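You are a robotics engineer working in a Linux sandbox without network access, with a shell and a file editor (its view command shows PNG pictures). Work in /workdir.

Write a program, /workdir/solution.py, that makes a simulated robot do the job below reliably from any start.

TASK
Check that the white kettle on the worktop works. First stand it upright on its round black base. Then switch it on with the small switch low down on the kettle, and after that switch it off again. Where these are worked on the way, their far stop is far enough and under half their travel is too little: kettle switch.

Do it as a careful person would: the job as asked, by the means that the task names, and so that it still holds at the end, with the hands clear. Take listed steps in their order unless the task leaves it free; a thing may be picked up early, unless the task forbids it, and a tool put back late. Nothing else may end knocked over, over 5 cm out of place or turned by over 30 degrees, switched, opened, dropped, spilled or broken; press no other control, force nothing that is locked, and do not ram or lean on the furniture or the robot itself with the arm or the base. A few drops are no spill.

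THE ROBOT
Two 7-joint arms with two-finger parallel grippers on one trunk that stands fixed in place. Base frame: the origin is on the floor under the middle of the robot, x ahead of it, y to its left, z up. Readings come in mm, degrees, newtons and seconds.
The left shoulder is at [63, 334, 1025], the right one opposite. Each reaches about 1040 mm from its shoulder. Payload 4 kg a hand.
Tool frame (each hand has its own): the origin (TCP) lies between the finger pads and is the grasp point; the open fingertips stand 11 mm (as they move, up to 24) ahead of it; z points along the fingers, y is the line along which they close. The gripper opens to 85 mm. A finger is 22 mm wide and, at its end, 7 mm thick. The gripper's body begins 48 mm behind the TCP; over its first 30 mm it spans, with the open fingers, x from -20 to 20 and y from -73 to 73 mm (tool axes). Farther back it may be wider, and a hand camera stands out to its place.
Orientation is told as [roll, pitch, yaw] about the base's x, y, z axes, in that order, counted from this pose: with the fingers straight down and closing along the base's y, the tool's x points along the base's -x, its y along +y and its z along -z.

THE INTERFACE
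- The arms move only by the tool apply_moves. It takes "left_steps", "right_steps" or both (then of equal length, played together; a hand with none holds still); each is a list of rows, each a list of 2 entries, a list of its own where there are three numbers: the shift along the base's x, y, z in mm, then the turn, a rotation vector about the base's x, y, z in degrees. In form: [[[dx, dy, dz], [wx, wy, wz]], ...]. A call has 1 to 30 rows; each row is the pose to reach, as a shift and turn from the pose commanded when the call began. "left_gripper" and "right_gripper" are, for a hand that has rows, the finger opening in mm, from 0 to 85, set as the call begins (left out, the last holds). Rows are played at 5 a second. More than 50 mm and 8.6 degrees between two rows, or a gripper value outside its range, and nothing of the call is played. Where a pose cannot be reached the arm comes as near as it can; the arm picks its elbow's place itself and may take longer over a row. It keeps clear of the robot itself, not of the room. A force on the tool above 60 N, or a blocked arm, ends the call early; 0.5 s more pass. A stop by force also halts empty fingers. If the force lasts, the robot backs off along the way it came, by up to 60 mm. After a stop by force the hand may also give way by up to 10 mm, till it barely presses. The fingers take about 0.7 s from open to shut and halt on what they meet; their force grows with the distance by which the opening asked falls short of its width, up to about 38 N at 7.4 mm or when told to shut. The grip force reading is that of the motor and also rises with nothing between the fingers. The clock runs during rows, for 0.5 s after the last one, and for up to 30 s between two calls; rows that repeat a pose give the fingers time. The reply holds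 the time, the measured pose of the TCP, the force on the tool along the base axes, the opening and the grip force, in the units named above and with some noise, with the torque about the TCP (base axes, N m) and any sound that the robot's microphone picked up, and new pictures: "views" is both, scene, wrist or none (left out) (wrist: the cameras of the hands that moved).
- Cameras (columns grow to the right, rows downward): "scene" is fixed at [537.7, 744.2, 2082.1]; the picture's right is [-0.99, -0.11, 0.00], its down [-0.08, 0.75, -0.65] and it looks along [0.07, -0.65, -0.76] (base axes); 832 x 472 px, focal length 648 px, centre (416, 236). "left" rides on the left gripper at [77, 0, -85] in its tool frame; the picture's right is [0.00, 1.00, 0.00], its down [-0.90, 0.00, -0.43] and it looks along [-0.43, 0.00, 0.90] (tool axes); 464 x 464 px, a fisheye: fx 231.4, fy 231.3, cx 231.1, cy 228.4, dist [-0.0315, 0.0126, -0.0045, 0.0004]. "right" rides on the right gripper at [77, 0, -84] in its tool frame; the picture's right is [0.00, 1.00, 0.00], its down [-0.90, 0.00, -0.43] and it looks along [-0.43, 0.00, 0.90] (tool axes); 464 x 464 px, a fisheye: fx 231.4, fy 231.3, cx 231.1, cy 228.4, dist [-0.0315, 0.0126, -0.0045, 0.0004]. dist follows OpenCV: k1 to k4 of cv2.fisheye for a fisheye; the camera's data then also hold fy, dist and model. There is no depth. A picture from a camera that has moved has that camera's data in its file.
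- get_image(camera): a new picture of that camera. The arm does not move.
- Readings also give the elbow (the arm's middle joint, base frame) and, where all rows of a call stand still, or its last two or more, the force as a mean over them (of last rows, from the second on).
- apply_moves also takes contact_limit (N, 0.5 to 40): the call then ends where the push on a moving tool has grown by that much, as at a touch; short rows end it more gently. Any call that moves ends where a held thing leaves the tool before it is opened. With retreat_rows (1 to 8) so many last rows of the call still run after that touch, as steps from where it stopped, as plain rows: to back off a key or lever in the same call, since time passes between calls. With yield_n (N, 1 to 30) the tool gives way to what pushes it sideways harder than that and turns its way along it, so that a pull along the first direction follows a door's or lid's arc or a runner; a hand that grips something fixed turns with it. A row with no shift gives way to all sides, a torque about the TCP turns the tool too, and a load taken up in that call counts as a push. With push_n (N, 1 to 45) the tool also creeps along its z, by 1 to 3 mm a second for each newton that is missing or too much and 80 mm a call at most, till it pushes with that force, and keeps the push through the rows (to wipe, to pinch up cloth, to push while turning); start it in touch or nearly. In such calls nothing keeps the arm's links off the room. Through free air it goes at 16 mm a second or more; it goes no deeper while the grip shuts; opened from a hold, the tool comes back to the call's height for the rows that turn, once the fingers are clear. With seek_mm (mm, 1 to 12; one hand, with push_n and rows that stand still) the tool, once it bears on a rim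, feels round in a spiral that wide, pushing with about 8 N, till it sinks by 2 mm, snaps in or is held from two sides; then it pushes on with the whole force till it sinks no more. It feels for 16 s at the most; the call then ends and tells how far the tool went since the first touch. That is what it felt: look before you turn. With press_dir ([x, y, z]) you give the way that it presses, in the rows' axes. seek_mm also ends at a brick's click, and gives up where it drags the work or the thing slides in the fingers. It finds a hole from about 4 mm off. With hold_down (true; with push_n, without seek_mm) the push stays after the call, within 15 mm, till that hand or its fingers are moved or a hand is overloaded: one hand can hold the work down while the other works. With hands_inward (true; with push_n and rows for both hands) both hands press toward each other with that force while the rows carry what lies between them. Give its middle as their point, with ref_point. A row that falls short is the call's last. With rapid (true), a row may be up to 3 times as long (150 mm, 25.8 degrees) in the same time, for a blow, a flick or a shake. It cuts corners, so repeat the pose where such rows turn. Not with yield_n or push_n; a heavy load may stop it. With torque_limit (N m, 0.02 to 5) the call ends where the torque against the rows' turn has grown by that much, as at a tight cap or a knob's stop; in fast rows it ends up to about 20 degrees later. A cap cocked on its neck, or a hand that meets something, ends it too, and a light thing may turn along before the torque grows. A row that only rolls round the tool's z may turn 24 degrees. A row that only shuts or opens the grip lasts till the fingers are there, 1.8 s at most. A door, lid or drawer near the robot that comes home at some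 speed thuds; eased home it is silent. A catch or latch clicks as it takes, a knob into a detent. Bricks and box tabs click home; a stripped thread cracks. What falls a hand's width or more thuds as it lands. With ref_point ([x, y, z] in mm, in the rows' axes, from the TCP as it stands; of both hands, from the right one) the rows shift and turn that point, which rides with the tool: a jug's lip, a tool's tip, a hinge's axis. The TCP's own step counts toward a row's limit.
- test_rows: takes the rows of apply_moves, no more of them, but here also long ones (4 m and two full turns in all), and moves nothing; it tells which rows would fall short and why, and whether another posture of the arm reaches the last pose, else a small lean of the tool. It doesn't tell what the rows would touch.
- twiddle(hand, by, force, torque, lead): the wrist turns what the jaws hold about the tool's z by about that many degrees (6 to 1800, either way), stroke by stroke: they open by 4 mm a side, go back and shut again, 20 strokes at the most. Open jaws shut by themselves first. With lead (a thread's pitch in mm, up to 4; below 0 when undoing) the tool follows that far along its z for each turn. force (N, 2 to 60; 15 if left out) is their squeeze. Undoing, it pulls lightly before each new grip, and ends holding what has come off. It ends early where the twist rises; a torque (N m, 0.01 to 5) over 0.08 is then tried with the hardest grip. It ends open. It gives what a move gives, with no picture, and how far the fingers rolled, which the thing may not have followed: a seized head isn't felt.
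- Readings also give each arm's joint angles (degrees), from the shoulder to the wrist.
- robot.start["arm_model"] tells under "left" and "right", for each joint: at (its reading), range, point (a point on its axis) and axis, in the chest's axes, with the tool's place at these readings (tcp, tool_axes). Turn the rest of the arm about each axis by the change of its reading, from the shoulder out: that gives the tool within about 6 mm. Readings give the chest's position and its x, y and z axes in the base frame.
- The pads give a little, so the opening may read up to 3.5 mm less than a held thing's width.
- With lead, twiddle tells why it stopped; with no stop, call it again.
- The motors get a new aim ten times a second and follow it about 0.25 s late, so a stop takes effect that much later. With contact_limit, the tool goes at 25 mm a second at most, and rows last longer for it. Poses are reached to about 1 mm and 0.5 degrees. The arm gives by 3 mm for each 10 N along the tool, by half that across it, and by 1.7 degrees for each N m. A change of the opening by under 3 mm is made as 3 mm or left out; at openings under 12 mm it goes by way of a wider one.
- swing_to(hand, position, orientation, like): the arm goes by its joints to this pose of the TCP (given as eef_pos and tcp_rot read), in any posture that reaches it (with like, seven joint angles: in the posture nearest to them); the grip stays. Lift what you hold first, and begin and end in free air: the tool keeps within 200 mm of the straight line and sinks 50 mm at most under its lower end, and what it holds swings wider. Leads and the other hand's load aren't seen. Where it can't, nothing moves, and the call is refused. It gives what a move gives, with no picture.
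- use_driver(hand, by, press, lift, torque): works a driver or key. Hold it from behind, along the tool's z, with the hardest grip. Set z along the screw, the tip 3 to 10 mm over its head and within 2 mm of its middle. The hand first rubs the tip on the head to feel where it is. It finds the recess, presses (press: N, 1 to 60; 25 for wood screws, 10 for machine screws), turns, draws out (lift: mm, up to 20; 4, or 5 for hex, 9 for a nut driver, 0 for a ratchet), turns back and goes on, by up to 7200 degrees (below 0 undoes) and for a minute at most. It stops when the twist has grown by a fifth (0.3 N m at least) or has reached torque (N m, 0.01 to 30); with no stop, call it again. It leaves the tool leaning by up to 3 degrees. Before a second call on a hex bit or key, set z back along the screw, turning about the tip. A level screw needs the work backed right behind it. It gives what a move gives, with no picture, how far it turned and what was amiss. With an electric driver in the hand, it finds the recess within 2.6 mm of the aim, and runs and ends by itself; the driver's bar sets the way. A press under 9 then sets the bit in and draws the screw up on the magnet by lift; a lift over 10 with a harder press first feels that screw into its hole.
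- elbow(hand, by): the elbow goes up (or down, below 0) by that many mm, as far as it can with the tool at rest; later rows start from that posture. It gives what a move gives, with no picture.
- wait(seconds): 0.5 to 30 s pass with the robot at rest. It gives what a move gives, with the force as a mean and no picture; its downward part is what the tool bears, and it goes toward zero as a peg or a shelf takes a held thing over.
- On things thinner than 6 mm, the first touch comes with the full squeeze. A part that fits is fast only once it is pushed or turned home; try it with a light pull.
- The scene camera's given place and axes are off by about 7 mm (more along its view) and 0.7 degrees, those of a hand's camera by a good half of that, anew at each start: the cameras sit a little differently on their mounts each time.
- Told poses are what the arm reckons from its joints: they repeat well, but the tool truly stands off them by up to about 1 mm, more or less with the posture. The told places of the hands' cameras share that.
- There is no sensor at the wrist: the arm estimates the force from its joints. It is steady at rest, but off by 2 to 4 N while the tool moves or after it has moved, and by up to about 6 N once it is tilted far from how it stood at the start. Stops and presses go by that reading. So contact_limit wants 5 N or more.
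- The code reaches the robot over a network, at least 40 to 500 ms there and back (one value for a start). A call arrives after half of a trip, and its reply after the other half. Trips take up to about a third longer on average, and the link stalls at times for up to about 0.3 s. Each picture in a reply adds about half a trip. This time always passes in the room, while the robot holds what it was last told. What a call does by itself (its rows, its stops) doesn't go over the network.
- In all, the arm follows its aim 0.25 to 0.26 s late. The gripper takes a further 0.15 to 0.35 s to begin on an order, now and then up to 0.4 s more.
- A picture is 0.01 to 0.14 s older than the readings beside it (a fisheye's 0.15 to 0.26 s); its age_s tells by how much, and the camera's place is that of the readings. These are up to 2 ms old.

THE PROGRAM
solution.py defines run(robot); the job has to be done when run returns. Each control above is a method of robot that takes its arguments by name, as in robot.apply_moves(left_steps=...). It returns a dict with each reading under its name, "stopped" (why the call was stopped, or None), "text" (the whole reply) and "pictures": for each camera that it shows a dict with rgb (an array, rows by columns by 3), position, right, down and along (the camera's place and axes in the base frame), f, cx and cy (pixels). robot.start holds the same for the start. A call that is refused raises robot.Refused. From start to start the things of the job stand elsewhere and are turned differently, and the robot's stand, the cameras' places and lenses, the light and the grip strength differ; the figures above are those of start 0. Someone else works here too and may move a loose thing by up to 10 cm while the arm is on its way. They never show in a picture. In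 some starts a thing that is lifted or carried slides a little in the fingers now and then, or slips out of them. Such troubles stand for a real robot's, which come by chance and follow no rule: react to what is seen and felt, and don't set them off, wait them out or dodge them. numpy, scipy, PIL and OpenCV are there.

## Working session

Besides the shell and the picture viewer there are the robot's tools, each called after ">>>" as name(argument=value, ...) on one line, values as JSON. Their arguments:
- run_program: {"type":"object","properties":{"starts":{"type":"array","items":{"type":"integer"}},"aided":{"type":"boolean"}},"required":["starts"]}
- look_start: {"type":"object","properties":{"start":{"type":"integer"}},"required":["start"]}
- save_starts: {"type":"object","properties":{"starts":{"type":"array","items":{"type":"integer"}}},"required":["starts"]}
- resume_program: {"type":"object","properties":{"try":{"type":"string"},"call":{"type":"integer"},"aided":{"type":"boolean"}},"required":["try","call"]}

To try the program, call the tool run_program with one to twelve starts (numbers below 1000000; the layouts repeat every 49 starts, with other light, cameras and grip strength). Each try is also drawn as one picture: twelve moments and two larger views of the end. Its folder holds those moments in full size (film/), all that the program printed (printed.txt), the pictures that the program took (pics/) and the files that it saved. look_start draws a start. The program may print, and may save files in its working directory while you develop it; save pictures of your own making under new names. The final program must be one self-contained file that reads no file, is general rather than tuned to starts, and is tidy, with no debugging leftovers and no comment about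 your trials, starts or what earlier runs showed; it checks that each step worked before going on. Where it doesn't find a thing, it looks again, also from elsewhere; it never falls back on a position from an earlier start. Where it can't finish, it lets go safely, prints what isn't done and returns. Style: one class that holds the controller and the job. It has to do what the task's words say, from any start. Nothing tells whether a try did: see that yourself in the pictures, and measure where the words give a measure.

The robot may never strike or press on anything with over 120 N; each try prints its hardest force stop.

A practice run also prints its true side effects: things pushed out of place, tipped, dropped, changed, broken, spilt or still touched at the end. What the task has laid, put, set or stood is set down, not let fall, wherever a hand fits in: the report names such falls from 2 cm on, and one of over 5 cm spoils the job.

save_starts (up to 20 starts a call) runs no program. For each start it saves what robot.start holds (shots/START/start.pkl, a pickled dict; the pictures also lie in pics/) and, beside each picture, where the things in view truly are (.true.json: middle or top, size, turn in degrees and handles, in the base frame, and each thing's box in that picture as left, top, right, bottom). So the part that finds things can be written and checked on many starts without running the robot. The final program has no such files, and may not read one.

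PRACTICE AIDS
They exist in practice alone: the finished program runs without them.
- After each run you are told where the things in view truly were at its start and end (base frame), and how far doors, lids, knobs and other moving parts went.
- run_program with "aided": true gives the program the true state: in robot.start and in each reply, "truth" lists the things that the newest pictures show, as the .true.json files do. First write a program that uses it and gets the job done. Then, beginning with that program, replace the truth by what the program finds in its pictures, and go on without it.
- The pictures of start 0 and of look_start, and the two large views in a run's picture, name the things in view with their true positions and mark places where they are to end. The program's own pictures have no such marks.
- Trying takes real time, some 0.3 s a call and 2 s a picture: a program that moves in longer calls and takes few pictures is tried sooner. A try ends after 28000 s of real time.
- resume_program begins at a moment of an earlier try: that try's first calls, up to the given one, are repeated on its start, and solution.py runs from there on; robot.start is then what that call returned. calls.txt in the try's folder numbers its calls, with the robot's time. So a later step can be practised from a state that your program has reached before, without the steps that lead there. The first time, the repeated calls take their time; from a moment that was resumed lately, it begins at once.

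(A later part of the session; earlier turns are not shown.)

```bash
cd /workdir && cat src/job.py
```

```text
# ---------------------------------------------------------------- the job

class KettleCheck:
    """Drives the robot through the job. A step that goes wrong raises RuntimeError and is begun anew."""

    def __init__(self, robot):
        self.robot = robot
        self.state = dict(robot.start)
        self.chance = np.random.default_rng(0)
        self.calibration = fresh_calibration()
        self.things, self.room, self.views = {}, {}, []
        self.switch, self.has_been_on, self.clicks = 0., False, 0
        self.holder, self.in_hand, self.trail = None, None, []
        self.low, self.off_post = set(), set()

    # ------------------------------------------------------------ readings and moves

    def call(self, control, **arguments):
        reply = getattr(self.robot, control)(**arguments)
        self.state.update(reply)
        self.clicks += any('heard' in row and 'click' in row for row in reply['text'].splitlines())
        return reply

    def reading(self, hand, name):
        return np.array(self.state[f'{hand}_{name}'])

    def tool(self, hand):
        T = shift(*self.reading(hand, 'eef_pos'))
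        T[:3, :3] = Rotation.from_euler('xyz', self.reading(hand, 'tcp_rot'), degrees=True).as_matrix() @ TOOL_DOWN
        return T

    def arm(self, hand):
        return arm_balls(hand, self.tool(hand), self.reading(hand, 'elbow'), self.reading(hand, 'finger_gap'))

    def world(self):
        return {**self.things, **self.room}

    def follow(self, hand, poses, step=32., **options):
        """Moves the tool through the poses. Tells whether it got through without being stopped."""
        poses = route([self.tool(hand), *poses], step, 6.5)[1:]
        for first in range(0, len(poses), 30):
            rows = [np.array(offset(self.tool(hand), pose)).tolist() for pose in poses[first:first + 30]]
            if self.call('apply_moves', **{hand + '_steps': rows}, **options)['stopped']:
                return False
        return True

    def reach(self, hand, poses, **options):
        """Moves the empty hand through the poses, and makes sure that it has arrived."""
        arrived = self.follow(hand, poses, **options)
        if not arrived or np.linalg.norm(offset(self.tool(hand), poses[-1])) > 6:
            raise RuntimeError(f'the {hand} hand did not get where it was sent')

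    def grip(self, hand, gap):
        self.call('apply_moves', **{hand + '_steps': [[[0, 0, 0], [0, 0, 0]]] * 3, hand + '_gripper': gap})
        return float(self.reading(hand, 'finger_gap'))

    def swing(self, hand, goal, pose=None):
        """Takes an arm through free air to a posture."""
        for attempt in range(4):
            start = self.reading(hand, 'joint angles')
            if abs(start - goal).max() < 3:
                return
            legs = plan_swings(hand, start, goal, self.world(), self.arm(OTHER[hand]), self.chance, attempt == 0)
            try:
                for joints in legs or ():
                    T = pose if pose is not None and joints is legs[-1] else arm_pose(hand, joints)[0]
                    if self.call('swing_to', hand=hand, position=T[:3, 3].tolist(), orientation=told_angles(T),
                                 like=joints.tolist())['stopped']:
                        raise RuntimeError(f'the {hand} arm was stopped on its way')
                if legs:
                    return
            except self.robot.Refused:
                continue
        raise RuntimeError(f'the {hand} arm finds no free way')

    def park(self, hand, keep_off, choice=0):
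        """Takes an arm to a place from where it sees the things and keeps off the given spheres."""
        seen = [self.things[name][:3, 3] for name in ('kettle', 'base') if name in self.things]
        target = np.mean(seen, 0) if seen else np.array([750., 0., WORKTOP])
        keep_off = np.concatenate([keep_off, self.arm(OTHER[hand])])
        postures = lookouts(hand, target, self.world(), keep_off)
        self.swing(hand, postures[choice % len(postures)])
        if self.reading(hand, 'finger_gap') < 84:
            self.grip(hand, 85)

    def stage(self, plan):
        """Clears the other arm out of a plan's way and takes its hand to where its path begins."""
        hand, path = plan['hand'], plan['path'][::2]
        swept = arm_balls(hand, path, solve_arm(hand, path, 0, 1)[1], OPEN).reshape(-1, 4)
        if arm_room(self.arm(OTHER[hand]), {}, swept) < 50 or OTHER[hand] in self.off_post:
            self.park(OTHER[hand], swept)
            self.off_post.discard(OTHER[hand])
        self.off_post.add(hand)
        self.swing(hand, plan['joints'], plan['path'][0])

    def withdraw(self, hand):
        """Lets go, and takes the hand out of the things by the way with the most room."""
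        if self.reading(hand, 'finger_gap') < OPEN - 5:
            self.grip(hand, OPEN)
        ways = [way_out(hand, self.tool(hand), back) for back in (45, 70, 20, 0)]
        rooms = [min(clearance(self.world(), way[2:], OPEN_HAND).min(initial=5), 3) for way in ways]
        self.follow(hand, ways[np.argmax(rooms)][1:], contact_limit=25)
        self.low.discard(hand)

    # ------------------------------------------------------------ looking

    def take_views(self, pictures):
        body = np.concatenate([self.arm(hand) for hand in HANDS] + [SHOULDER_BALLS])
        self.views = [make_view(camera, picture, self.calibration['mounts'][CAMERAS.index(camera)], body)
                      for camera, picture in pictures.items()]
        for view in self.views:
            if view['camera'] in HANDS and self.reading(view['camera'], 'finger_gap') > 84:
                view['open hand'] = self.tool(view['camera'])

    def freedom(self):
        """How freely the kettle and the base may sit. What stands level on the worktop keeps to that."""
        freedom = {name: LOOSE[name] for name in LOOSE if name in self.things}
        if 'kettle' in freedom and not self.holder:
            kettle = self.things['kettle']
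            if abs(kettle[2, 3] - WORKTOP) < 6 and tilt_of(kettle) < 2.5:
                self.things['kettle'], freedom['kettle'] = standing(*kettle[:2, 3], yaw_of(kettle)), (1.5, 0.7)
        return freedom

    def track(self, slack):
        """Brings the kettle and the base up to date with the views. Gives the quality of their fits."""
        freedom = self.freedom()
        things, calibration, quality = fit(self.views, self.things, self.calibration, freedom, self.switch)
        for name in LOOSE:
            if quality.get(name, 0) < GOOD_FIT:
                if name == 'kettle' and self.holder:
                    slips = self.tool(self.holder) @ shift(SLIPS[:, 0]) @ turn('y', SLIPS[:, 1]) @ self.in_hand
                    pose, found = best_fit(self.views, name, slips, self.things, self.calibration)
                else:
                    pose, found = find(self.views, name, self.things, self.calibration, slack)
                if found > max(quality.get(name, 0) + 0.05, 0.4):
                    self.things[name] = pose
                    freedom = self.freedom()
                    things, calibration, quality = fit(self.views, self.things, self.calibration, freedom, self.switch)
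        self.things.update({name: things[name] for name in quality if quality[name] > FAIR_FIT})
        if quality and min(quality.values()) > FAIR_FIT:
            self.calibration = calibration
        return quality

    def spot_obstacles(self, slack, afresh):
        for name in ('toaster', 'mug'):
            old = None if afresh else self.things.get(name)
            area = WORK_AREA if old is None else old[:2, 3:] + (-290, 290)
            (pose, score), = search(self.views, name, without(self.things, name, 'base'), slack, area)
            if score > 0.24 and (old is None or np.linalg.norm(pose[:2, 3] - old[:2, 3]) > 15):
                self.things[name] = pose

    def look(self, afresh=False):
        """Takes a picture with each camera and finds the things in them."""
        self.take_views({camera: self.call('get_image', camera=camera)['pictures'][camera] for camera in CAMERAS})
        if self.holder:
            self.things['kettle'] = self.tool(self.holder) @ self.in_hand
        slack = {'scene': 10 if afresh else 5, 'left': 5, 'right': 5}
        quality = self.track(slack)
        self.spot_obstacles(slack, afresh)
        if quality.get('kettle', 0) < FAIR_FIT:
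            raise RuntimeError('the kettle is not to be seen')
        if self.holder:
            self.in_hand = np.linalg.inv(self.tool(self.holder)) @ self.things['kettle']
        return quality

    def glance(self):
        """Finds what the pictures of the start show, so that the arms can move."""
        self.take_views(self.state['pictures'])
        slack = {'scene': 15, 'left': 5, 'right': 5}
        self.track(slack)
        self.spot_obstacles(slack, True)
        self.room = room_of(self.things)

    def survey(self):
        """Looks from the hands' lookouts, and from other ones until the kettle and the base are found."""
        for choice in range(4):
            for hand in HANDS:
                self.park(hand, np.zeros((0, 4)), choice)
            self.off_post = set()
            try:
                if self.look(afresh=True).get('base', 0) > FAIR_FIT:
                    self.room = room_of(self.things)
                    return
            except RuntimeError:
                continue
        raise RuntimeError('the kettle and its base were not both found')

    def has_moved(self, before):
        """Whether any of the things stands clearly elsewhere than before."""
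        moves = {name: offset(before[name], self.things[name]) for name in before}
        return (np.linalg.norm(moves['kettle'][1]) > 5 or len(before) < len(self.things)
                or any(np.linalg.norm(moved) > (12 if name in LOOSE else 25) for name, (moved, _) in moves.items()))

    def approach(self, plan):
        """Brings the open fingers round a part of the kettle. Gives up where things have moved since the plan."""
        hand, planned = plan['hand'], dict(self.things)
        grasp = switch_grasp(self.switch, plan['dip']) if plan['do'] == 'switch' else plan['grasp']
        self.stage(plan)
        self.look()
        if self.has_moved(planned):
            return False
        self.low.add(hand)
        self.reach(hand, way_up(hand, self.things['kettle'] @ grasp @ shift(z=-45))[::-1],
                   contact_limit=10, **{hand + '_gripper': OPEN})
        self.look()
        return not self.has_moved(planned)

    def take(self, hand, grasp, width, what):
        """Puts the fingers round a part of the kettle and shuts them."""
        target = self.things['kettle'] @ grasp
        self.reach(hand, [target @ shift(z=-40), target], contact_limit=10)
        if abs(self.grip(hand, 0) - width) > 4:
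            raise RuntimeError(f'the fingers did not close on {what}')

    # ------------------------------------------------------------ standing the kettle on its base

    def is_seated(self):
        if not self.things.keys() >= LOOSE.keys():
            return False
        kettle = np.linalg.inv(self.things['base']) @ self.things['kettle']
        return np.hypot(*kettle[:2, 3]) < 8 and abs(kettle[2, 3] - SEAT) < 3.5 and tilt_of(self.things['kettle']) < 2.5

    def turn_kettle(self, plan):
        hand, angle = plan['hand'], plan['angle']
        self.take(hand, plan['grasp'], 2 * HANDLE_RADIUS, 'the handle')
        axis, begun = shift(*self.things['kettle'][:3, 3]), self.tool(hand)
        turns = axis @ turn('z', np.linspace(0, angle, int(abs(angle) / 4) + 2)[1:]) @ np.linalg.inv(axis)
        self.follow(hand, turns @ begun, contact_limit=20)
        self.things['kettle'] = self.tool(hand) @ np.linalg.inv(begun) @ self.things['kettle']

    def hang(self, poses):
        """Moves the held kettle through the poses, and makes sure that it is still held and has got there."""
        hand = self.holder
        arrived = self.follow(hand, poses @ np.linalg.inv(self.in_hand), 16.)
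        self.things['kettle'] = self.tool(hand) @ self.in_hand
        if self.reading(hand, 'finger_gap') < 2 * HANDLE_RADIUS - 7:
            self.holder = None
            raise RuntimeError('the kettle slipped out of the fingers')
        if not arrived or np.linalg.norm(offset(self.things['kettle'], poses[-1])[0]) > 8:
            raise RuntimeError('the kettle did not get where it was sent')

    def carry_kettle(self, plan):
        hand, poses, planned = plan['hand'], plan['route'], dict(self.things)
        self.take(hand, CARRY_GRASP, 2 * HANDLE_RADIUS, 'the handle')
        self.holder, self.in_hand = hand, np.linalg.inv(self.tool(hand)) @ self.things['kettle']
        self.has_been_on, self.trail = False, []
        self.hang(line(self.things['kettle'], poses[0], 8))
        for first in range(0, len(poses), 7):
            self.look()
            if self.has_moved({**planned, 'kettle': self.things['kettle']}):
                raise RuntimeError('a thing has been moved while the kettle was on its way')
            self.trail += list(poses[first:first + 7])
            self.hang(poses[first:first + 7])
        self.seat_kettle(yaw_of(poses[-1]))

    def seat_kettle(self, yaw):
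        """Brings the held kettle level over the middle of its base, and sets it down."""
        for _ in range(5):
            self.look()
            above = shift(z=CARRY_HEIGHT - SEAT - 6) @ seat_of(self.things['base'], yaw)
            moved, turned = offset(self.things['kettle'], above)
            if np.linalg.norm(moved[:2]) < 1.5 and np.linalg.norm(turned[:2]) < 1.2:
                return self.set_down()
            self.hang(above[None])
        raise RuntimeError('the kettle does not come to rest over its base')

    def set_down(self):
        """Lowers the held kettle until it stands."""
        hand, self.holder = self.holder, None
        self.follow(hand, [shift(z=-CARRY_HEIGHT - 25) @ self.tool(hand)], 3., contact_limit=8)
        self.things['kettle'] = self.tool(hand) @ self.in_hand

    def put_back(self):
        """Takes the held kettle back along its trail to where it can stand freely, and sets it down."""
        trail = np.array(self.trail).reshape(-1, 4, 4)
        rooms = clearance(without(self.things, 'kettle'), shift(z=-CARRY_HEIGHT) @ trail, KETTLE_BALLS)
        if len(trail):
            here = np.linalg.norm((trail - self.things['kettle'])[:, :3, 3], axis=1).argmin()
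            back = trail[np.minimum(rooms, 5)[:here + 1].argmax():here + 1][::-1]
            self.follow(self.holder, back @ np.linalg.inv(self.in_hand), 16.)
        self.set_down()

    # ------------------------------------------------------------ the switch

    def read_switch(self):
        """Looks which way the switch stands. Where the pictures leave that open, it is taken to stand as expected."""
        on, off = (switch_match(self.views, self.things, angle) for angle in (SWITCH_TRAVEL, 0.))
        if abs(on - off) > 0.08:
            self.switch = SWITCH_TRAVEL if on > off else 0.

    def flip(self, hand, dip):
        """Pinches the paddle and turns it about its pivot to its other stop."""
        goal = SWITCH_TRAVEL - self.switch
        self.take(hand, switch_grasp(self.switch, dip), 25.5, 'the switch')
        pivot, clicks = self.things['kettle'] @ switch_frame(0), self.clicks
        way, force = np.sign(goal - self.switch), self.reading(hand, 'wrist_force')
        for angle in (4, 4, 3, 3, 2, 2, 2):
            self.follow(hand, [pivot @ turn('y', way * angle) @ np.linalg.inv(pivot) @ self.tool(hand)])
            if self.clicks > clicks or way * (self.reading(hand, 'wrist_force') - force)[2] > 12:
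                break
        self.grip(hand, OPEN)
        self.follow(hand, [self.things['kettle'] @ switch_grasp(goal, dip) @ shift(z=-45)])
        if self.clicks > clicks:
            self.switch = goal
        self.look()
        self.read_switch()
        if self.switch != goal:
            raise RuntimeError('the switch did not flip')

    def work_switch(self, plan):
        self.read_switch()
        while self.is_seated() and (self.switch or not self.has_been_on):
            self.flip(plan['hand'], plan['dip'])
            self.has_been_on = self.has_been_on or bool(self.switch)

    # ------------------------------------------------------------ the whole job

    def left_to_do(self):
        steps = {'stand the kettle on its base': not self.is_seated(), 'switch it on': not self.has_been_on,
                 'switch it off': self.switch or not self.has_been_on}
        return [step for step, is_open in steps.items() if is_open]

    def advance(self):
        """Plans the next step from what is seen, takes it, and looks at what has come of it."""
        plan = (plan_switching if self.is_seated() else plan_standing)(self.world())
        if not plan:
            raise RuntimeError('the hands find no way to reach the kettle')
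        if self.approach(plan):
            {'turn': self.turn_kettle, 'carry': self.carry_kettle, 'switch': self.work_switch}[plan['do']](plan)
        if self.low:
            self.let_go()
            self.look()

    def let_go(self):
        """Puts down what is held, and takes the hands up out of the things."""
        if self.holder:
            self.put_back()
        for hand in list(self.low):
            self.withdraw(hand)

    def run(self):
        self.glance()
        lost, setbacks = True, 0
        for _ in range(30):
            try:
                if lost:
                    self.survey()
                lost = False
                if not self.left_to_do():
                    print('The kettle stands on its base and has been switched on and off.')
                    return
                self.advance()
            except (RuntimeError, self.robot.Refused) as trouble:
                print('Setback:', trouble)
                self.let_go()
                lost, setbacks = True, setbacks + 1
                if setbacks > 3:
                    break
        print('Not done:', ', '.join(self.left_to_do()))


def run(robot):
    KettleCheck(robot).run()
```

```bash
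cd /workdir && cat src/see.py
```

```text
# ---------------------------------------------------------------- what the things look like

DARK, LIGHT, PLAIN, UNKNOWN = range(4)
CAMERAS = ('scene', 'left', 'right')
MOUNT_SPREAD = np.array([[5, 5, 10, .45, .45, .45, .15]] + [[3, 3, 5, .3, .3, .3, .15]] * 2)
VIEW_SPREAD = np.array([.7, .7, .7, .08, .08, .08])
GRID_STEP = 5.
WORK_AREA = ((50., 1300.), (-950., 1150.))
FAIR_FIT, GOOD_FIT = 0.5, 0.68
LOOSE = {'kettle': (6., 3.), 'base': (2., 2.)}


def ring(radius, z, x=0., count=48):
    angle = np.radians(np.arange(count) * 360 / count)
    return np.stack([x + radius * np.cos(angle), radius * np.sin(angle), np.full(count, z)], -1)


def block(xs, ys, zs):
    return np.array([(x, y, z) for x in xs for y in ys for z in zs], float)


def kettle_pieces(switch):
    """Convex pieces (tone, corner points) of the kettle, with its switch at that angle."""
    lid = np.concatenate([ring(59, 195), ring(58, 200), ring(30, 205.6)])
    lid[:, 0] = np.maximum(lid[:, 0], -41.8)
    hinge = switch_frame(switch)
    gauge = np.concatenate([block([75], (-13, 13), [35]), block([65], (-13, 13), [150])])
    pieces = [(DARK, np.concatenate([ring(77.6, 1), ring(77.6, 16)])),
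              (LIGHT, np.concatenate([ring(78.8, 16), ring(61, 195)])),
              (UNKNOWN, np.array([(-80, 0, 197), (-38, 48, 197), (-38, -48, 197), (-55, 0, 185)], float)),
              (DARK, lid),
              (DARK, np.concatenate([ring(11.5, z, -12.8, 16) for z in (218.4, 224.4)])),
              (UNKNOWN, block((55, 66), (-20, 20), (194, 201))),
              (UNKNOWN, place(turn('z', -110), gauge)),
              (DARK, place(hinge, block((25, 54), (-12.6, 12.6), (-2.3, 1)))),
              (UNKNOWN, place(hinge, block((4, 20), (-5, 5), (-3, 3))))]
    sin, cos = np.sin(np.radians(np.linspace(0, 90, 5))), np.cos(np.radians(np.linspace(0, 90, 5)))
    spine_x = np.concatenate([[66], 96.2 + 25.7 * sin, 93.5 + 33 * cos, [78]])
    spine_z = np.concatenate([[178.7], 153 + 25.7 * cos, 73.4 - 33 * sin, [40.4]])
    heading = [90, 90, 112.5, 135, 157.5, 178, 180, 202.5, 225, 247.5, 270, 270]
    hoops = place(shift(spine_x, 0, spine_z) @ turn('y', heading), ring(1, 0, count=20) * [11, 11.4, 1])
    return pieces + [(DARK, np.concatenate(pair)) for pair in zip(hoops, hoops[1:])]


def pieces_of(name, switch):
    if name == 'kettle':
        return kettle_pieces(switch)
    if name == 'base':
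        return [(DARK, np.concatenate([ring(90.1, 1), ring(90.1, 21.6)]))]
    if name == 'mug':
        return [(UNKNOWN, np.concatenate([ring(46, 0, count=12), ring(46, 98, count=12)]))]
    return [(PLAIN, block((-135, 135), (-85, 85), (0, 190)))]


def marks(points, weight, kind):
    """Marks (x, y, z, weight, kind). The kind is a tint, or the bearing from an edge's dark side to its light side."""
    kinds = np.broadcast_to(kind, len(points))
    return [(*point, weight / len(points), kind) for point, kind in zip(points, kinds)]


def rim_marks(radius, z, weight):
    return marks(ring(radius, z, count=24), weight, np.arange(24) * 15.)


def bar_marks(xs, y, half_width, z, weight, bearing=0.):
    """Both long edges of a dark bar."""
    sides = [(side, block(np.linspace(*xs, 5), [y + side * half_width], [z])) for side in (1, -1)]
    return [mark for side, points in sides for mark in marks(place(turn('z', bearing), points), weight / 2, bearing + 90. * side)]


def template(name):
    """The yaws to try, the marks that do not turn with the thing and those that do."""
    if name == 'kettle':
        return (np.arange(0, 360, 7.5), rim_marks(59, 198, .5) + marks(ring(48, 198, count=8), .15, 'dark')
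                + marks(ring(76, 198, count=8), -.15, 'dark'),
                bar_marks((76, 116), 0, 11, 178, .3) + bar_marks((102, 122), 0, 13, 22, .1, SWITCH_BEARING))
    if name == 'base':
        return [0], (rim_marks(92, 11, .5) + marks(ring(72, 16, count=16), .5, 'dark')
                     + marks(ring(112, 11, count=16), -.4, 'dark')), []
    if name == 'mug':
        walls = [mark for z in (10, 35, 60) for mark in marks(ring(30, z, count=8), .33, 'green')]
        return (np.arange(0, 360, 15), walls + marks(ring(58, 35, count=12), -.5, 'green'),
                marks(block((58, 64, 70), [0], [60]), .2, 'green') + marks(block((58, 70), (-18, 18), [60]), -.4, 'green'))
    slots = [mark for y in (-28, 28) for mark in bar_marks((-65, 65), y, 16, 190, .3)]
    ends = [mark for side in (1, -1) for mark in marks(block([84 * side], (-35, -21, 21, 35), [190]), .1, 90. - 90 * side)]
    return np.arange(-90, 90, 5), [], (slots + ends + marks(block((-60, 0, 60), (-28, 28), [190]), .2, 'dark')
                                      + marks(block((-60, 0, 60), (-70, 70), [190]), -.2, 'dark'))


# ---------------------------------------------------------------- pictures

def pixels(view, p):
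    """Where points of the camera's frame appear in the picture."""
    lens = view['lens']
    if lens.get('model') != 'fisheye':
        return p[..., :2] / np.maximum(p[..., 2:], 1) * lens['f'] + (lens['cx'], lens['cy'])
    off = np.linalg.norm(p[..., :2], axis=-1, keepdims=True) + 1e-9
    angle = np.minimum(np.arctan2(off, p[..., 2:]), 1.6)
    angle = angle * np.polyval(list(lens['dist'])[::-1] + [1], angle ** 2)
    return p[..., :2] / off * angle * (lens['f'], lens['fy']) + (lens['cx'], lens['cy'])


def sample(image, spots, outside=0, smooth=True):
    flat = spots.reshape(len(spots), -1, 2).astype(np.float32)
    values = cv2.remap(image, flat, None, cv2.INTER_LINEAR if smooth else cv2.INTER_NEAREST,
                       borderMode=cv2.BORDER_CONSTANT, borderValue=outside)
    return values.reshape(spots.shape[:-1])


def nudged(T, change):
    return T @ shift(*change[:3]) @ spin(change[3:6])


def make_view(camera, picture, mount, robot_balls):
    """A picture with its camera's pose, its tints and a mask of where the robot hides nothing."""
    told = np.eye(4)
    told[:3] = np.array([picture[key] for key in ('right', 'down', 'along', 'position')]).T
    told[:3, :3] = Rotation.from_matrix(told[:3, :3]).as_matrix()
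    rgb = picture['rgb'].astype(np.float32)
    view = {'camera': camera, 'lens': picture, 'told': told, 'pose': nudged(told, mount),
            'gray': cv2.GaussianBlur(rgb.mean(2), (0, 0), 0.6)}
    free = np.ones(rgb.shape[:2], np.uint8)
    if picture.get('model') == 'fisheye':
        free = cv2.circle(0 * free, (int(picture['cx']), int(picture['cy'])), int(1.04 * picture['f']), 1, -1)
        free[int(picture['cy'] + 0.54 * picture['fy']):] = 0
    for centre, radius in zip(local(view['pose'], robot_balls[:, :3]), robot_balls[:, 3] + 3):
        distance = np.linalg.norm(centre)
        if centre[2] > 0 and distance > radius + 15:
            across = unit(np.cross(centre, (0.1, 1, 0)))
            rim = ring(radius * distance / np.sqrt(distance ** 2 - radius ** 2), 0, count=12)
            rim = centre + rim[:, :1] * across + rim[:, 1:2] * np.cross(unit(centre), across)
            cv2.fillPoly(free, [np.clip(pixels(view, rim), -3000, 3000).round().astype(np.int32)], 0)
    view['free'] = free = cv2.morphologyEx(free, cv2.MORPH_OPEN, np.ones((13, 13)))
    view['level'] = level = np.percentile(view['gray'][free > 0], 60) if free.any() else 255.
    soft = cv2.GaussianBlur(rgb, (0, 0), 1.)
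    green = (soft[..., 1] - np.maximum(soft[..., 0], soft[..., 2])) / (soft[..., 1] + 20)
    view['green'] = np.clip((green - 0.08) / 0.1, 0, 1)
    view['dark'] = np.clip((0.7 - view['gray'] / level) / 0.3, 0, 1) * (1 - view['green'])
    return view


def outline(view, corners):
    """Points along the outline of a convex piece, in order, some pixels apart."""
    p = local(view['pose'], corners)
    axis = unit(p.mean(0))
    if axis[2] < 0.25 or (p @ axis).min() < 15:
        return None
    across = unit(np.cross((0, 1, 0), axis))
    flat = p @ np.stack([across, np.cross(axis, across)], -1) / (p @ axis)[:, None]
    order = cv2.convexHull((flat * 1000).astype(np.float32), returnPoints=False).ravel()
    order = np.append(order, order[0])
    run = np.append(0, np.cumsum(np.linalg.norm(np.diff(pixels(view, p[order]), axis=0), axis=1)))
    spots = np.linspace(0, run[-1], int(np.clip(run[-1] / 1.5, 8, 400)), endpoint=False)
    return np.stack([np.interp(spots, run, corners[order, k]) for k in range(3)], -1)


def paint(view, things, switch=0.):
    """Draws the things' pieces from far to near. Gives the picture of piece numbers and the pieces."""
    pieces = [(name, tone, place(pose, corners)) for name, pose in things.items()
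              for tone, corners in pieces_of(name, switch)]
    pieces.sort(key=lambda piece: -np.linalg.norm(piece[2].mean(0) - view['pose'][:3, 3]))
    numbers = np.zeros(view['gray'].shape, np.uint8)
    drawn = [(None, PLAIN, None)]
    for name, tone, corners in pieces:
        edge = outline(view, corners)
        if edge is not None:
            polygon = np.clip(pixels(view, local(view['pose'], edge)), -3000, 3000)
            cv2.fillPoly(numbers, [(polygon * 8).round().astype(np.int32)], len(drawn), shift=3)
            drawn.append((name, tone, edge))
    return numbers, drawn


def model_edges(view, things, switch):
    """Where dark should meet light: the thing, the point and the way to the light side in the picture."""
    numbers, drawn = paint(view, things, switch)
    tones = np.where(view['free'], np.array([piece[1] for piece in drawn], np.uint8)[numbers], np.uint8(UNKNOWN))
    names, points, normals = [], [np.zeros((0, 3))], [np.zeros((0, 2))]
    for number, (name, tone, edge) in enumerate(drawn):
        if tone not in (DARK, LIGHT):
            continue
        spots = pixels(view, local(view['pose'], edge))
        along = unit(np.roll(spots, -1, 0) - np.roll(spots, 1, 0))
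        outward = along[:, ::-1] * (1, -1)
        probes = spots[:, None] + np.array([-3.5, -1.5, 2, 4])[:, None] * outward[:, None]
        seen = sample(tones, probes, UNKNOWN, False)
        beyond = (seen[:, 2:] == DARK) if tone == LIGHT else (seen[:, 2:] == LIGHT) | (seen[:, 2:] == PLAIN)
        good = (sample(numbers, probes, 0, False)[:, 1] == number) & (seen[:, :2] == tone).all(1) & beyond.all(1)
        good &= (np.arange(len(good)) % 2 == 0) & ((along * np.roll(along, 1, 0)).sum(1) > 0.9)
        names += [name] * good.sum()
        points.append(edge[good])
        normals.append(outward[good] * (1 if tone == DARK else -1))
    return np.array(names, str), np.concatenate(points), np.concatenate(normals)


def find_edges(view, spots, normals, reach):
    """How far along each normal a step from dark to light lies, and how clear it is."""
    steps = np.arange(-reach - 3, reach + 3.1, 0.5)
    sideways = normals[:, None, None, ::-1] * (1, -1) * np.array([-1., 0, 1])[:, None]
    profile = sample(view['gray'], spots[:, None, None] + steps[:, None, None] * normals[:, None, None] + sideways).mean(2)
    slope = (profile[:, 8:-4] - profile[:, 4:-8])
    inner, outer = profile[:, 1:-11], profile[:, 11:-1]
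    clear = np.clip((outer - inner) / (outer + 0.1 * view['level']), 0, 1)
    steps = steps[6:-6]
    peak = np.zeros(slope.shape, bool)
    peak[:, 1:-1] = (slope[:, 1:-1] >= slope[:, :-2]) & (slope[:, 1:-1] > slope[:, 2:]) & (slope[:, 1:-1] > 0.04 * view['level'])
    merit = peak * clear * np.sqrt(np.maximum(slope, 0)) * np.exp(-0.5 * (steps / reach) ** 2)
    best, rows = np.clip(merit.argmax(1), 1, len(steps) - 2), np.arange(len(spots))
    before, at, after = (slope[rows, best + k] for k in (-1, 0, 1))
    fine = np.clip(0.25 * (after - before) / np.maximum(2 * at - before - after, 1e-3), -0.25, 0.25)
    return steps[best] + fine, np.clip((clear[rows, best] - 0.15) / 0.2, 0, 1) * peak[rows, best]


def plane_maps(view, free, xs, ys, z):
    """What a view shows on a level plane: its tints, its edges by bearing, and where it sees at all."""
    spots = pixels(view, local(view['pose'], np.stack(np.broadcast_arrays(xs[:, None], ys, WORKTOP + z), -1)))
    seen = sample(free, spots, 0, False).astype(np.float32)
    along_x, along_y = np.gradient(cv2.GaussianBlur(np.log(sample(view['gray'], spots) + 0.05 * view['level']), (0, 0), 0.7))
    steep = np.hypot(along_x, along_y) + 1e-6
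    return {'seen': seen, 'dark': seen * sample(view['dark'], spots), 'green': seen * sample(view['green'], spots),
            'edge': seen * np.clip((steep - 0.03) / 0.1, 0, 1), 'x': along_x / steep, 'y': along_y / steep}


def search(views, name, known, slack, area=WORK_AREA, count=1):
    """The likeliest poses of a thing on the worktop, each with its score from 0 to 1."""
    yaws, fixed, turning = template(name)
    xs, ys = (np.arange(low, high, GRID_STEP) for low, high in area)
    border = 30

    def response(planes, chosen, yaw, seen=False):
        score = np.zeros((len(xs) - 2 * border, len(ys) - 2 * border), np.float32)
        cos, sin = np.cos(np.radians(yaw)), np.sin(np.radians(yaw))
        for x, y, z, weight, kind in chosen:
            maps = planes[z]
            kind = 'seen' if seen else kind if isinstance(kind, str) else round((kind + yaw) / 15) % 24
            if kind not in maps:
                facing = maps['x'] * np.float32(np.cos(kind * np.pi / 12)) + maps['y'] * np.float32(np.sin(kind * np.pi / 12))
                maps[kind] = maps['edge'] * np.clip(facing * 4 - 3, 0, 1)
            i, j = border + round((x * cos - y * sin) / GRID_STEP), border + round((x * sin + y * cos) / GRID_STEP)
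            score += float(max(weight, 0) if seen else weight) * maps[kind][i:i + score.shape[0], j:j + score.shape[1]]
        return score

    total, coverage = 0., 0.
    for view in views:
        free = view['free'] * (paint(view, known)[0] == 0)
        planes = {z: plane_maps(view, free, xs, ys, z) for z in {mark[2] for mark in fixed + turning}}
        still = response(planes, fixed, 0)
        near = np.ones((2 * round(slack[view['camera']] / GRID_STEP) + 1,) * 2)
        scores = (still + response(planes, turning, yaw) for yaw in yaws)
        total = total + np.array([0.8 * cv2.dilate(score, near) + 0.2 * score for score in scores])
        coverage = coverage + response(planes, fixed + turning, 0, seen=True)
    total = total / (coverage + 1.5)
    found = []
    for _ in range(count):
        k, i, j = np.unravel_index(total.argmax(), total.shape)
        found.append((standing(xs[i + border], ys[j + border], yaws[k]), float(total[k, i, j])))
        total[:, max(i - 10, 0):i + 11, max(j - 10, 0):j + 11] = -1
    return found


OWN_EDGES = np.array([[(-11, 42.5, -18), (-11, 42.6, 7)], [(-8, 42.5, 11), (8, 42.6, 11)],
                      [(19.5, 23.6, -55.4), (19.5, 32, -46)], [(14, 7.5, -50.5), (14, 11.5, -50.5)]], float)


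def own_edges(view):
    """Points on the outline of the open hand in its own camera, and the way to the light side."""
    points, normals = [np.zeros((0, 3))], [np.zeros((0, 2))]
    for side in (1, -1) if 'open hand' in view else ():
        for ends in OWN_EDGES * (1, side, 1):
            points.append(place(view['open hand'], np.linspace(*ends, 6)))
            along = unit(np.gradient(pixels(view, local(view['pose'], points[-1])), axis=0))
            normals.append(along[:, ::-1] * (side, -side))
    return np.concatenate(points), np.concatenate(normals)


def edge_errors(view, things, switch, reach, bloom):
    """How far the edges in a picture lie from the model's, and how that changes with the poses."""
    names, points, normals = model_edges(view, things, switch)
    own_points, own_normals = own_edges(view)
    names = np.append(names, ['hand'] * len(own_points))
    points, normals = np.concatenate([points, own_points]), np.concatenate([normals, own_normals])
    if not len(points):
        return None
    p = local(view['pose'], points)
    spots = pixels(view, p)
    error, clear = find_edges(view, spots, normals, reach)
    slope = np.stack([((pixels(view, p + 0.1 * step) - spots) * normals).sum(1) * 10 for step in np.eye(3)], -1)
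    return {'names': names, 'error': error - bloom, 'clear': clear, 'points': points,
            'spread': np.hypot(0.6, 0.6 * np.linalg.norm(slope, axis=1)),
            'by camera': -np.column_stack([slope, np.radians(np.cross(p, slope))]),
            'by point': slope @ view['pose'][:3, :3].T}


def refine(views, things, calibration, freedom, switch=0., reaches=(12, 8, 5, 3)):
    """Fits the poses of the things named in freedom, and the cameras' mounts, to the edges in the views.

    freedom gives the spread of each thing's height and tilt. Returns the things, the calibration and,
    for each thing, the share of its edges that were found.
    """
    things, first = dict(things), dict(things)
    mounts, trust = calibration['mounts'].copy(), calibration['trust']
    slips = np.zeros((len(views), 6))
    slot = {name: 21 + slips.size + 6 * i for i, name in enumerate(freedom)}
    size = 21 + slips.size + 6 * len(slot)
    prior = np.zeros((size, size))
    prior[:21, :21] = trust
    spreads = [VIEW_SPREAD] * len(views) + [(30, 30, rise, tilt, tilt, 0.1 if name == 'base' else 15)
                                            for name, (rise, tilt) in freedom.items()]
    prior[21:, 21:] = np.diag(np.concatenate(spreads) ** -2.)
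    for reach in reaches:
        rows, found = [np.zeros((0, size))], []
        for i, view in enumerate(views):
            camera = CAMERAS.index(view['camera'])
            view['pose'] = nudged(view['told'], mounts[camera, :6] + slips[i])
            edges = edge_errors(view, things, switch, reach, mounts[camera, 6])
            if edges is None:
                continue
            J = np.zeros((len(edges['error']), size))
            J[:, 7 * camera:7 * camera + 6], J[:, 7 * camera + 6] = edges['by camera'], 1
            on_hand = edges['names'] == 'hand'
            J[~on_hand, 21 + 6 * i:27 + 6 * i] = edges['by camera'][~on_hand]
            for name, at in slot.items():
                mine = edges['names'] == name
                lever, slope = edges['points'][mine] - things[name][:3, 3], edges['by point'][mine]
                J[mine, at:at + 6] = np.column_stack([slope, np.radians(np.cross(lever, slope))])
            rows.append(J)
            found.append(edges)
        if not found:
            return things, calibration, dict.fromkeys(slot, 0.)
        J = np.concatenate(rows)
        names, error, clear, spread = (np.concatenate([edges[key] for edges in found]) for key in ('names', 'error', 'clear', 'spread'))
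        drift = np.concatenate([(mounts - calibration['mounts']).ravel(), slips.ravel()] +
                               [np.concatenate(offset(first[name], things[name])) for name in slot])
        step = np.zeros(size)
        for scale in np.geomspace(reach / 2, max(reach / 6, 0.7), 8):
            weight = 0.5 * clear / spread ** 2 / (1 + ((error - J @ step) / (spread * scale * 1.5)) ** 2) ** 2
            information = prior + J.T @ (weight[:, None] * J)
            step = np.linalg.solve(information, J.T @ (weight * error) - prior @ drift)
        mounts += step[:21].reshape(3, 7)
        slips += step[21:21 + slips.size].reshape(-1, 6)
        for name, at in slot.items():
            moved = spin(step[at + 3:at + 6]) @ things[name]
            moved[:3, 3] = things[name][:3, 3] + step[at:at + 3]
            things[name] = moved
    matched = clear * (abs(error - J @ step) < 1.5 * spread)
    quality = {name: matched[names == name].sum() / ((names == name).sum() + 10) for name in slot}
    learnt = np.linalg.inv(np.linalg.inv(information)[:21, :21])
    trust = 0.85 * learnt + 0.15 * np.diag(MOUNT_SPREAD.ravel() ** -2.)
    return things, {'mounts': mounts, 'trust': trust}, quality


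def fresh_calibration():
    return {'mounts': np.zeros((3, 7)), 'trust': np.diag(MOUNT_SPREAD.ravel() ** -2.)}


def fit(views, things, calibration, freedom, switch):
    """Refines until the poses have come to rest."""
    for _ in range(3):
        before = things
        things, learnt, quality = refine(views, before, calibration, freedom, switch)
        if all(np.linalg.norm(offset(before[name], things[name])) < 4 for name in freedom):
            break
    return things, learnt, quality


def best_fit(views, name, poses, things, calibration):
    """Fits a thing from one pose after the other. Gives the pose that fits best and the quality of that fit."""
    best = (None, 0.)
    for pose in poses:
        fitted, _, quality = fit(views, {**things, name: pose}, calibration, {name: LOOSE[name]}, 0.)
        best = max(best, (fitted[name], quality[name]), key=lambda item: item[1])
        if best[1] > GOOD_FIT:
            break
    return best


def find(views, name, things, calibration, slack):
    """Looks all over the worktop for the kettle or the base. Gives its pose and the quality of the fit."""
    poses = [pose for pose, _ in search(views, name, without(things, name, 'base'), slack, count=5)]
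    pose, quality = best_fit(views, name, poses, things, calibration)
    if name == 'kettle' and 0.2 < quality < GOOD_FIT:
        poses = standing(*pose[:2, 3], yaw_of(pose) + np.arange(0, 360, 20), pose[2, 3] - WORKTOP)
        return best_fit(views, name, poses, things, calibration)
    return pose, quality


def switch_match(views, things, angle):
    """The share of the paddle's edges that show where they would with the switch at that angle."""
    found, sought = 0., 5.
    for view in views:
        edges = edge_errors(view, things, angle, 3, 0.)
        if edges:
            on_paddle = box_distance(local(things['kettle'] @ switch_frame(angle), edges['points']), (40, 0, 0), (15, 13, 3)) < 0.5
            found += (edges['clear'] * np.exp(-0.5 * (edges['error'] / edges['spread']) ** 2))[on_paddle].sum()
            sought += on_paddle.sum()
    return found / sought
```

```bash
cd /workdir && cat dev/feas.py dev/par.sh dev/map.py dev/why.py dev/debug.py dev/truth.py; ls dev out | head -80
```

```text
exec(open('/workdir/dev/vt.py').read()); exec(compile(open('/workdir/src/plan.py').read(),'plan.py','exec'))
Ws=pickle.load(open('/workdir/dev/worlds.pkl','rb'))
def swivel_of(h,q):
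    T,e,w,_=arm_pose(h,q); along=unit(w-SHOULDER[h]); up=unit(UP-along[2]*along); o=e-SHOULDER[h]
    return np.degrees(np.arctan2(o@np.cross(along,up),o@up))
_pw=plan_with_turn
def plan_with_turn(t,a,l):
    p=_pw(t,a,l)
    if p: p['level']=l
    return p
def sim(s,W,note=''):
    W=dict(W); out=[]; t=time.time(); K=W['kettle']; R=room_of(W); rng=np.random.default_rng(s)
    for i in range(7):
        seated=W['kettle'][2,3]>WORKTOP+10
        p=(plan_switching if seated else plan_standing)({**W,**R})
        if p is None: out.append('FAIL'); break
        tag=f"L{p['level']}"
        if p['do']=='turn':
            g=p['grasp']; out.append(f"turn {p['hand'][0]} {p['angle']:.0f} {tag} lean{np.degrees(np.arcsin(abs(g[2,1]))):.0f}"); W['kettle']=W['kettle']@turn('z',p['angle']+rng.normal()*1.)
        elif p['do']=='carry':
            E=p['route'][-1]; W['kettle']=seat_of(W['base'],yaw_of(E))
            out.append(f"carry {p['hand'][0]} {yaw_of(p['route'][0])%360:.0f}>{yaw_of(W['kettle'])%360:.0f} sw{swivel_of(p['hand'],p['joints']):.0f} n{len(p['route'])} {tag}")
        else: out.append(f"sw {p['hand'][0]} {p['dip']} {tag}"); break
    else: out.append('LOOP')
    print(s,note,K[:2,3].round(),' | '.join(out),round(time.time()-t,1),flush=True)
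if __name__=='__main__':
    for s in [int(a) for a in sys.argv[1:]] or range(49): sim(s,Ws[s])
#!/bin/sh
# run a script on even and odd layouts side by side
export OMP_NUM_THREADS=1 OPENBLAS_NUM_THREADS=1
python3 $1 $(seq 0 2 48) > /tmp/par0.txt 2>&1 &
python3 $1 $(seq 1 2 48) > /tmp/par1.txt 2>&1
wait; cat /tmp/par0.txt /tmp/par1.txt | sort -n
exec(open('/workdir/dev/vt.py').read()); exec(compile(open('/workdir/src/plan.py').read(),'plan.py','exec'))
src=open('/workdir/dev/exp9.py').read(); exec(src[:src.index('def run')])
Ws=pickle.load(open('/workdir/dev/worlds.pkl','rb'))
SW=np.array([(s,f) for s in range(-120,121,10) for f in (1,-1)])
def show(W,hand,xy,yaws=range(100,281,10)):
    print(hand,xy); print('    ',''.join('%4d'%s for s in SW[::2,0]))
    for y in yaws:
        K=standing(*xy,y,35); T=K@CARRY_GRASP
        J=solve_arm(hand,T[None],SW[:,:1],SW[:,1])[0]
        tool,e,w,ax=arm_pose(hand,J); tq=abs(torques(hand,J))
        links=distance(without(W,'kettle','base'),link_points(hand,e,w)[...,2:,:]).min(1)-LINK_RADIUS
        jr=joint_room(J).reshape(-1,2).max(1); hc=clearance(without(W,'kettle'),T,OPEN_HAND)
        row=['   .' if jr[i]<4 else '   l' if links[2*i]<10 else '   w' if tq[2*i,4:6].max()>8.75 else '%4d'%tq[2*i,1] if tq[2*i,1]<38.5 else '   +' for i in range(len(jr))]
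        if jr.max()>4: print('%3d%s'%(y,'c' if hc<7 else ' '),''.join(row))
s=int(sys.argv[1]); W=dict(Ws[s]); W.update(room_of(W)); hand=sys.argv[2]
K,B=W['kettle'][:2,3],W['base'][:2,3]
for f in map(float,sys.argv[3:]): show(W,hand,(K+f*(B-K)).round())
import os
exec(open('/workdir/dev/vt.py').read()); exec(compile(open('/workdir/src/plan.py').read(),'plan.py','exec'))
Ws=pickle.load(open('/workdir/dev/worlds.pkl','rb'))
def code(hand,K,W,margin):
    there={**W,'kettle':K}; way=way_out(hand,K@CARRY_GRASP)
    joints=solve_arm(hand,way[None],POSTURES[:,:1,None],POSTURES[:,1:])[0]
    jr=joint_room(joints).min(1).max()
    r0=posture_rooms(hand,joints,there,False).max()
    r=posture_rooms(hand,joints,there,np.arange(len(way))<1).max()
    if joint_room(joints[:,:1]).max()<0: return '  .'
    if jr<margin[0]: return '  j'
    if r0<margin[0]: return '  l'
    if r<margin[0]: return ' w%d'%max(r,0) if r<10 else 'w%d'%r
    if not way_is_clear(way,there,margin): return '  c'
    return '%3d'%r
for s in [int(a) for a in sys.argv[1:]]:
    W=dict(Ws[s]); W.update(room_of(W)); m=MARGINS[int(os.environ.get("M",0))]
    print(s,{n:(W[n][:2,3].round().tolist(),int(yaw_of(W[n]))) for n in ('kettle','base','mug','toaster')})
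    yaws=range(70,300,10)
    print('      ',' '.join('%3d'%y for y in yaws))
    for hand in HANDS:
        print('K',hand[0],'  ',' '.join(code(hand,standing(*W['kettle'][:2,3],y),W,m) for y in yaws))
    for hand in HANDS:
        print('B',hand[0],'  ',' '.join(code(hand,seat_of(W['base'],y),W,m) for y in yaws))
    out=[]
    for y in yaws:
        p=plan_switch({**W,'kettle':seat_of(W['base'],y)},m,True); out.append('  .' if not p else p['hand'][0]+'%2d'%p['merit'])
    print('sw    ',' '.join(out))


import pickle,time,traceback
class Dbg(KettleCheck):
    def __init__(s,robot):
        s.T={}; s.shots=[]; s.logf=open('log.txt','w'); super().__init__(robot); s.note(robot.start)
    def log(s,*a): print(f"{s.state['time']:6.1f}",*a,file=s.logf,flush=True)
    def note(s,o):
        for x in o.get('truth') or []:
            n=x['name']
            if n=='kettle base' and 'top' not in x: n='base body'
            s.T[n]=x
    def call(s,control,**a):
        try: o=super().call(control,**a)
        except s.robot.Refused as e: s.log('REFUSED',control,str(e)[:200],a.get('hand'),np.round(a.get('like',[])),'from',[np.round(s.state[h+'_joint angles']) for h in HANDS]); raise
        s.note(o)
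        if control!='get_image':
            h=a.get('hand') or ('left' if 'left_steps' in a else 'right')
            ex=[l for l in o['text'].split('\n') if not l.startswith(('left_','right_','time','chest','taken')) and 'joints allow a turn' not in l]
            s.log(' ',control[:5],h[0],len(a.get(h+'_steps',[])),np.round(o[h+'_eef_pos']).astype(int),'F',o[h+'_wrist_force'],'g',o[h+'_finger_gap'],'q',np.round(o[h+'_joint angles']).astype(int),('like',np.round(a['like']).astype(int)) if 'like' in a and abs(np.array(a['like'])-o[h+'_joint angles']).max()>6 else '',' | '.join(e[:160] for e in ex))
        return o
    def take_views(s,pictures):
        super().take_views(pictures)
        s.shots.append(dict(pictures=pictures,state={k:v for k,v in s.state.items() if k not in('pictures','truth')},things=dict(s.things),cal=s.calibration,truth=dict(s.T),switch=s.switch,holder=s.holder,in_hand=s.in_hand,room=s.room))
    def track(s,slack):
        t=time.process_time(); q=super().track(slack); W=truth_world(s.T)
        out=[]
        for n in ('kettle','base'):
            if n in s.things:
                P=s.things[n]; e=''
                if n in W: e=' err'+str(np.r_[(P-W[n])[:3,3],wrap(yaw_of(P)-yaw_of(W[n])) if n=='kettle' else 0].round(1))
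                out.append(f"{n[0]} q{q.get(n,0):.2f} {P[:3,3].round(1)} y{yaw_of(P):.0f} t{tilt_of(P):.1f}{e}")
        s.log(f'LOOK{len(s.shots)-1}',' ; '.join(out),f"tt{s.T.get('kettle',{}).get('tilt')} {time.process_time()-t:.1f}s"); return q
    def spot_obstacles(s,slack,afresh):
        old=dict(s.things); super().spot_obstacles(slack,afresh); W=truth_world(s.T)
        for n in ('toaster','mug'):
            if n in s.things and s.things[n] is not old.get(n): s.log('   spot',n,s.things[n][:2,3],yaw_of(s.things[n]).round(),'true',(W[n][:2,3].round(),yaw_of(W[n]).round()) if n in W else '')
    def approach(s,plan):
        s.log('PLAN',plan['hand'],'turn %.0f lean %.0f'%(plan['angle'],np.degrees(np.arcsin(abs(plan['grasp'][2,1])))) if plan['do']=='turn' else 'carry to %.0f n%d'%(yaw_of(plan['route'][-1]),len(plan['route'])) if plan['do']=='carry' else 'switch dip %d'%plan['dip'],np.round(plan['joints']))
        r=super().approach(plan)
        if not r: s.log('MOVED')
        return r
    def read_switch(s):
        super().read_switch(); s.log('SWITCH',[round(float(switch_match(s.views,s.things,a)),2) for a in (0,7,14)],'true',s.T.get('kettle switch',{}).get('now'))
    def let_go(s):
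        e=traceback.format_exc().strip().split('\n')[-1]
        if e!='NoneType: None': s.log('SETBACK',e)
        super().let_go()
def run(robot):
    d=Dbg(robot)
    try: d.run()
    finally: pickle.dump(d.shots,open('shots.pkl','wb'))
def truth_world(T):
    W={}
    if 'kettle' in T:
        k=T['kettle']; a=np.radians(k['yaw'])
        W['kettle']=standing(k['centre'][0]-31*np.cos(a),k['centre'][1]-31*np.sin(a),k['yaw'],k['centre'][2]-1008)
    if 'kettle base' in T: W['base']=standing(*T['kettle base']['top'][:2])
    elif 'base body' in T: W['base']=standing(*T['base body']['centre'][:2])
    if 'mug' in T:
        k=T['mug']; a=np.radians(k['yaw'])
        W['mug']=standing(k['centre'][0]-19*np.cos(a),k['centre'][1]-19*np.sin(a),k['yaw'])
    if 'toaster' in T: W['toaster']=standing(*T['toaster']['centre'][:2],T['toaster']['yaw']+90)
    elif 'toaster browning dial' in T:
        d=T['toaster browning dial']; yaw=np.degrees(np.arctan2(d['axis'][1],d['axis'][0]))
        W['toaster']=standing(*d['centre'][:2],yaw)@shift(141,30,0)
    elif 'toaster lever' in T:
        d=T['toaster lever']; h=np.array(d['handles'][0]);c=np.array(d['centre']); yaw=np.degrees(np.arctan2(*(c-h)[1::-1]))
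        W['toaster']=standing(*c[:2],yaw)@shift(31,0,0)
    return W
dev:
common.py
debug.py
exp1.py
exp2.py
exp3.py
exp4.py
exp5.py
exp6.py
exp7.py
exp8.py
exp9.py
feas.py
glance.py
ikmodel.py
kin.py
lib.py
list.py
map.py
mont.py
par.sh
rt.py
see_shape.py
shapefit.py
torque.py
truth.py
vt.py
why.py
worlds.pkl
z.py

out:
a.png
b.png
bases.png
f1.txt
f2.txt
kettles.png
m0.png
m1.png
m2.png
```

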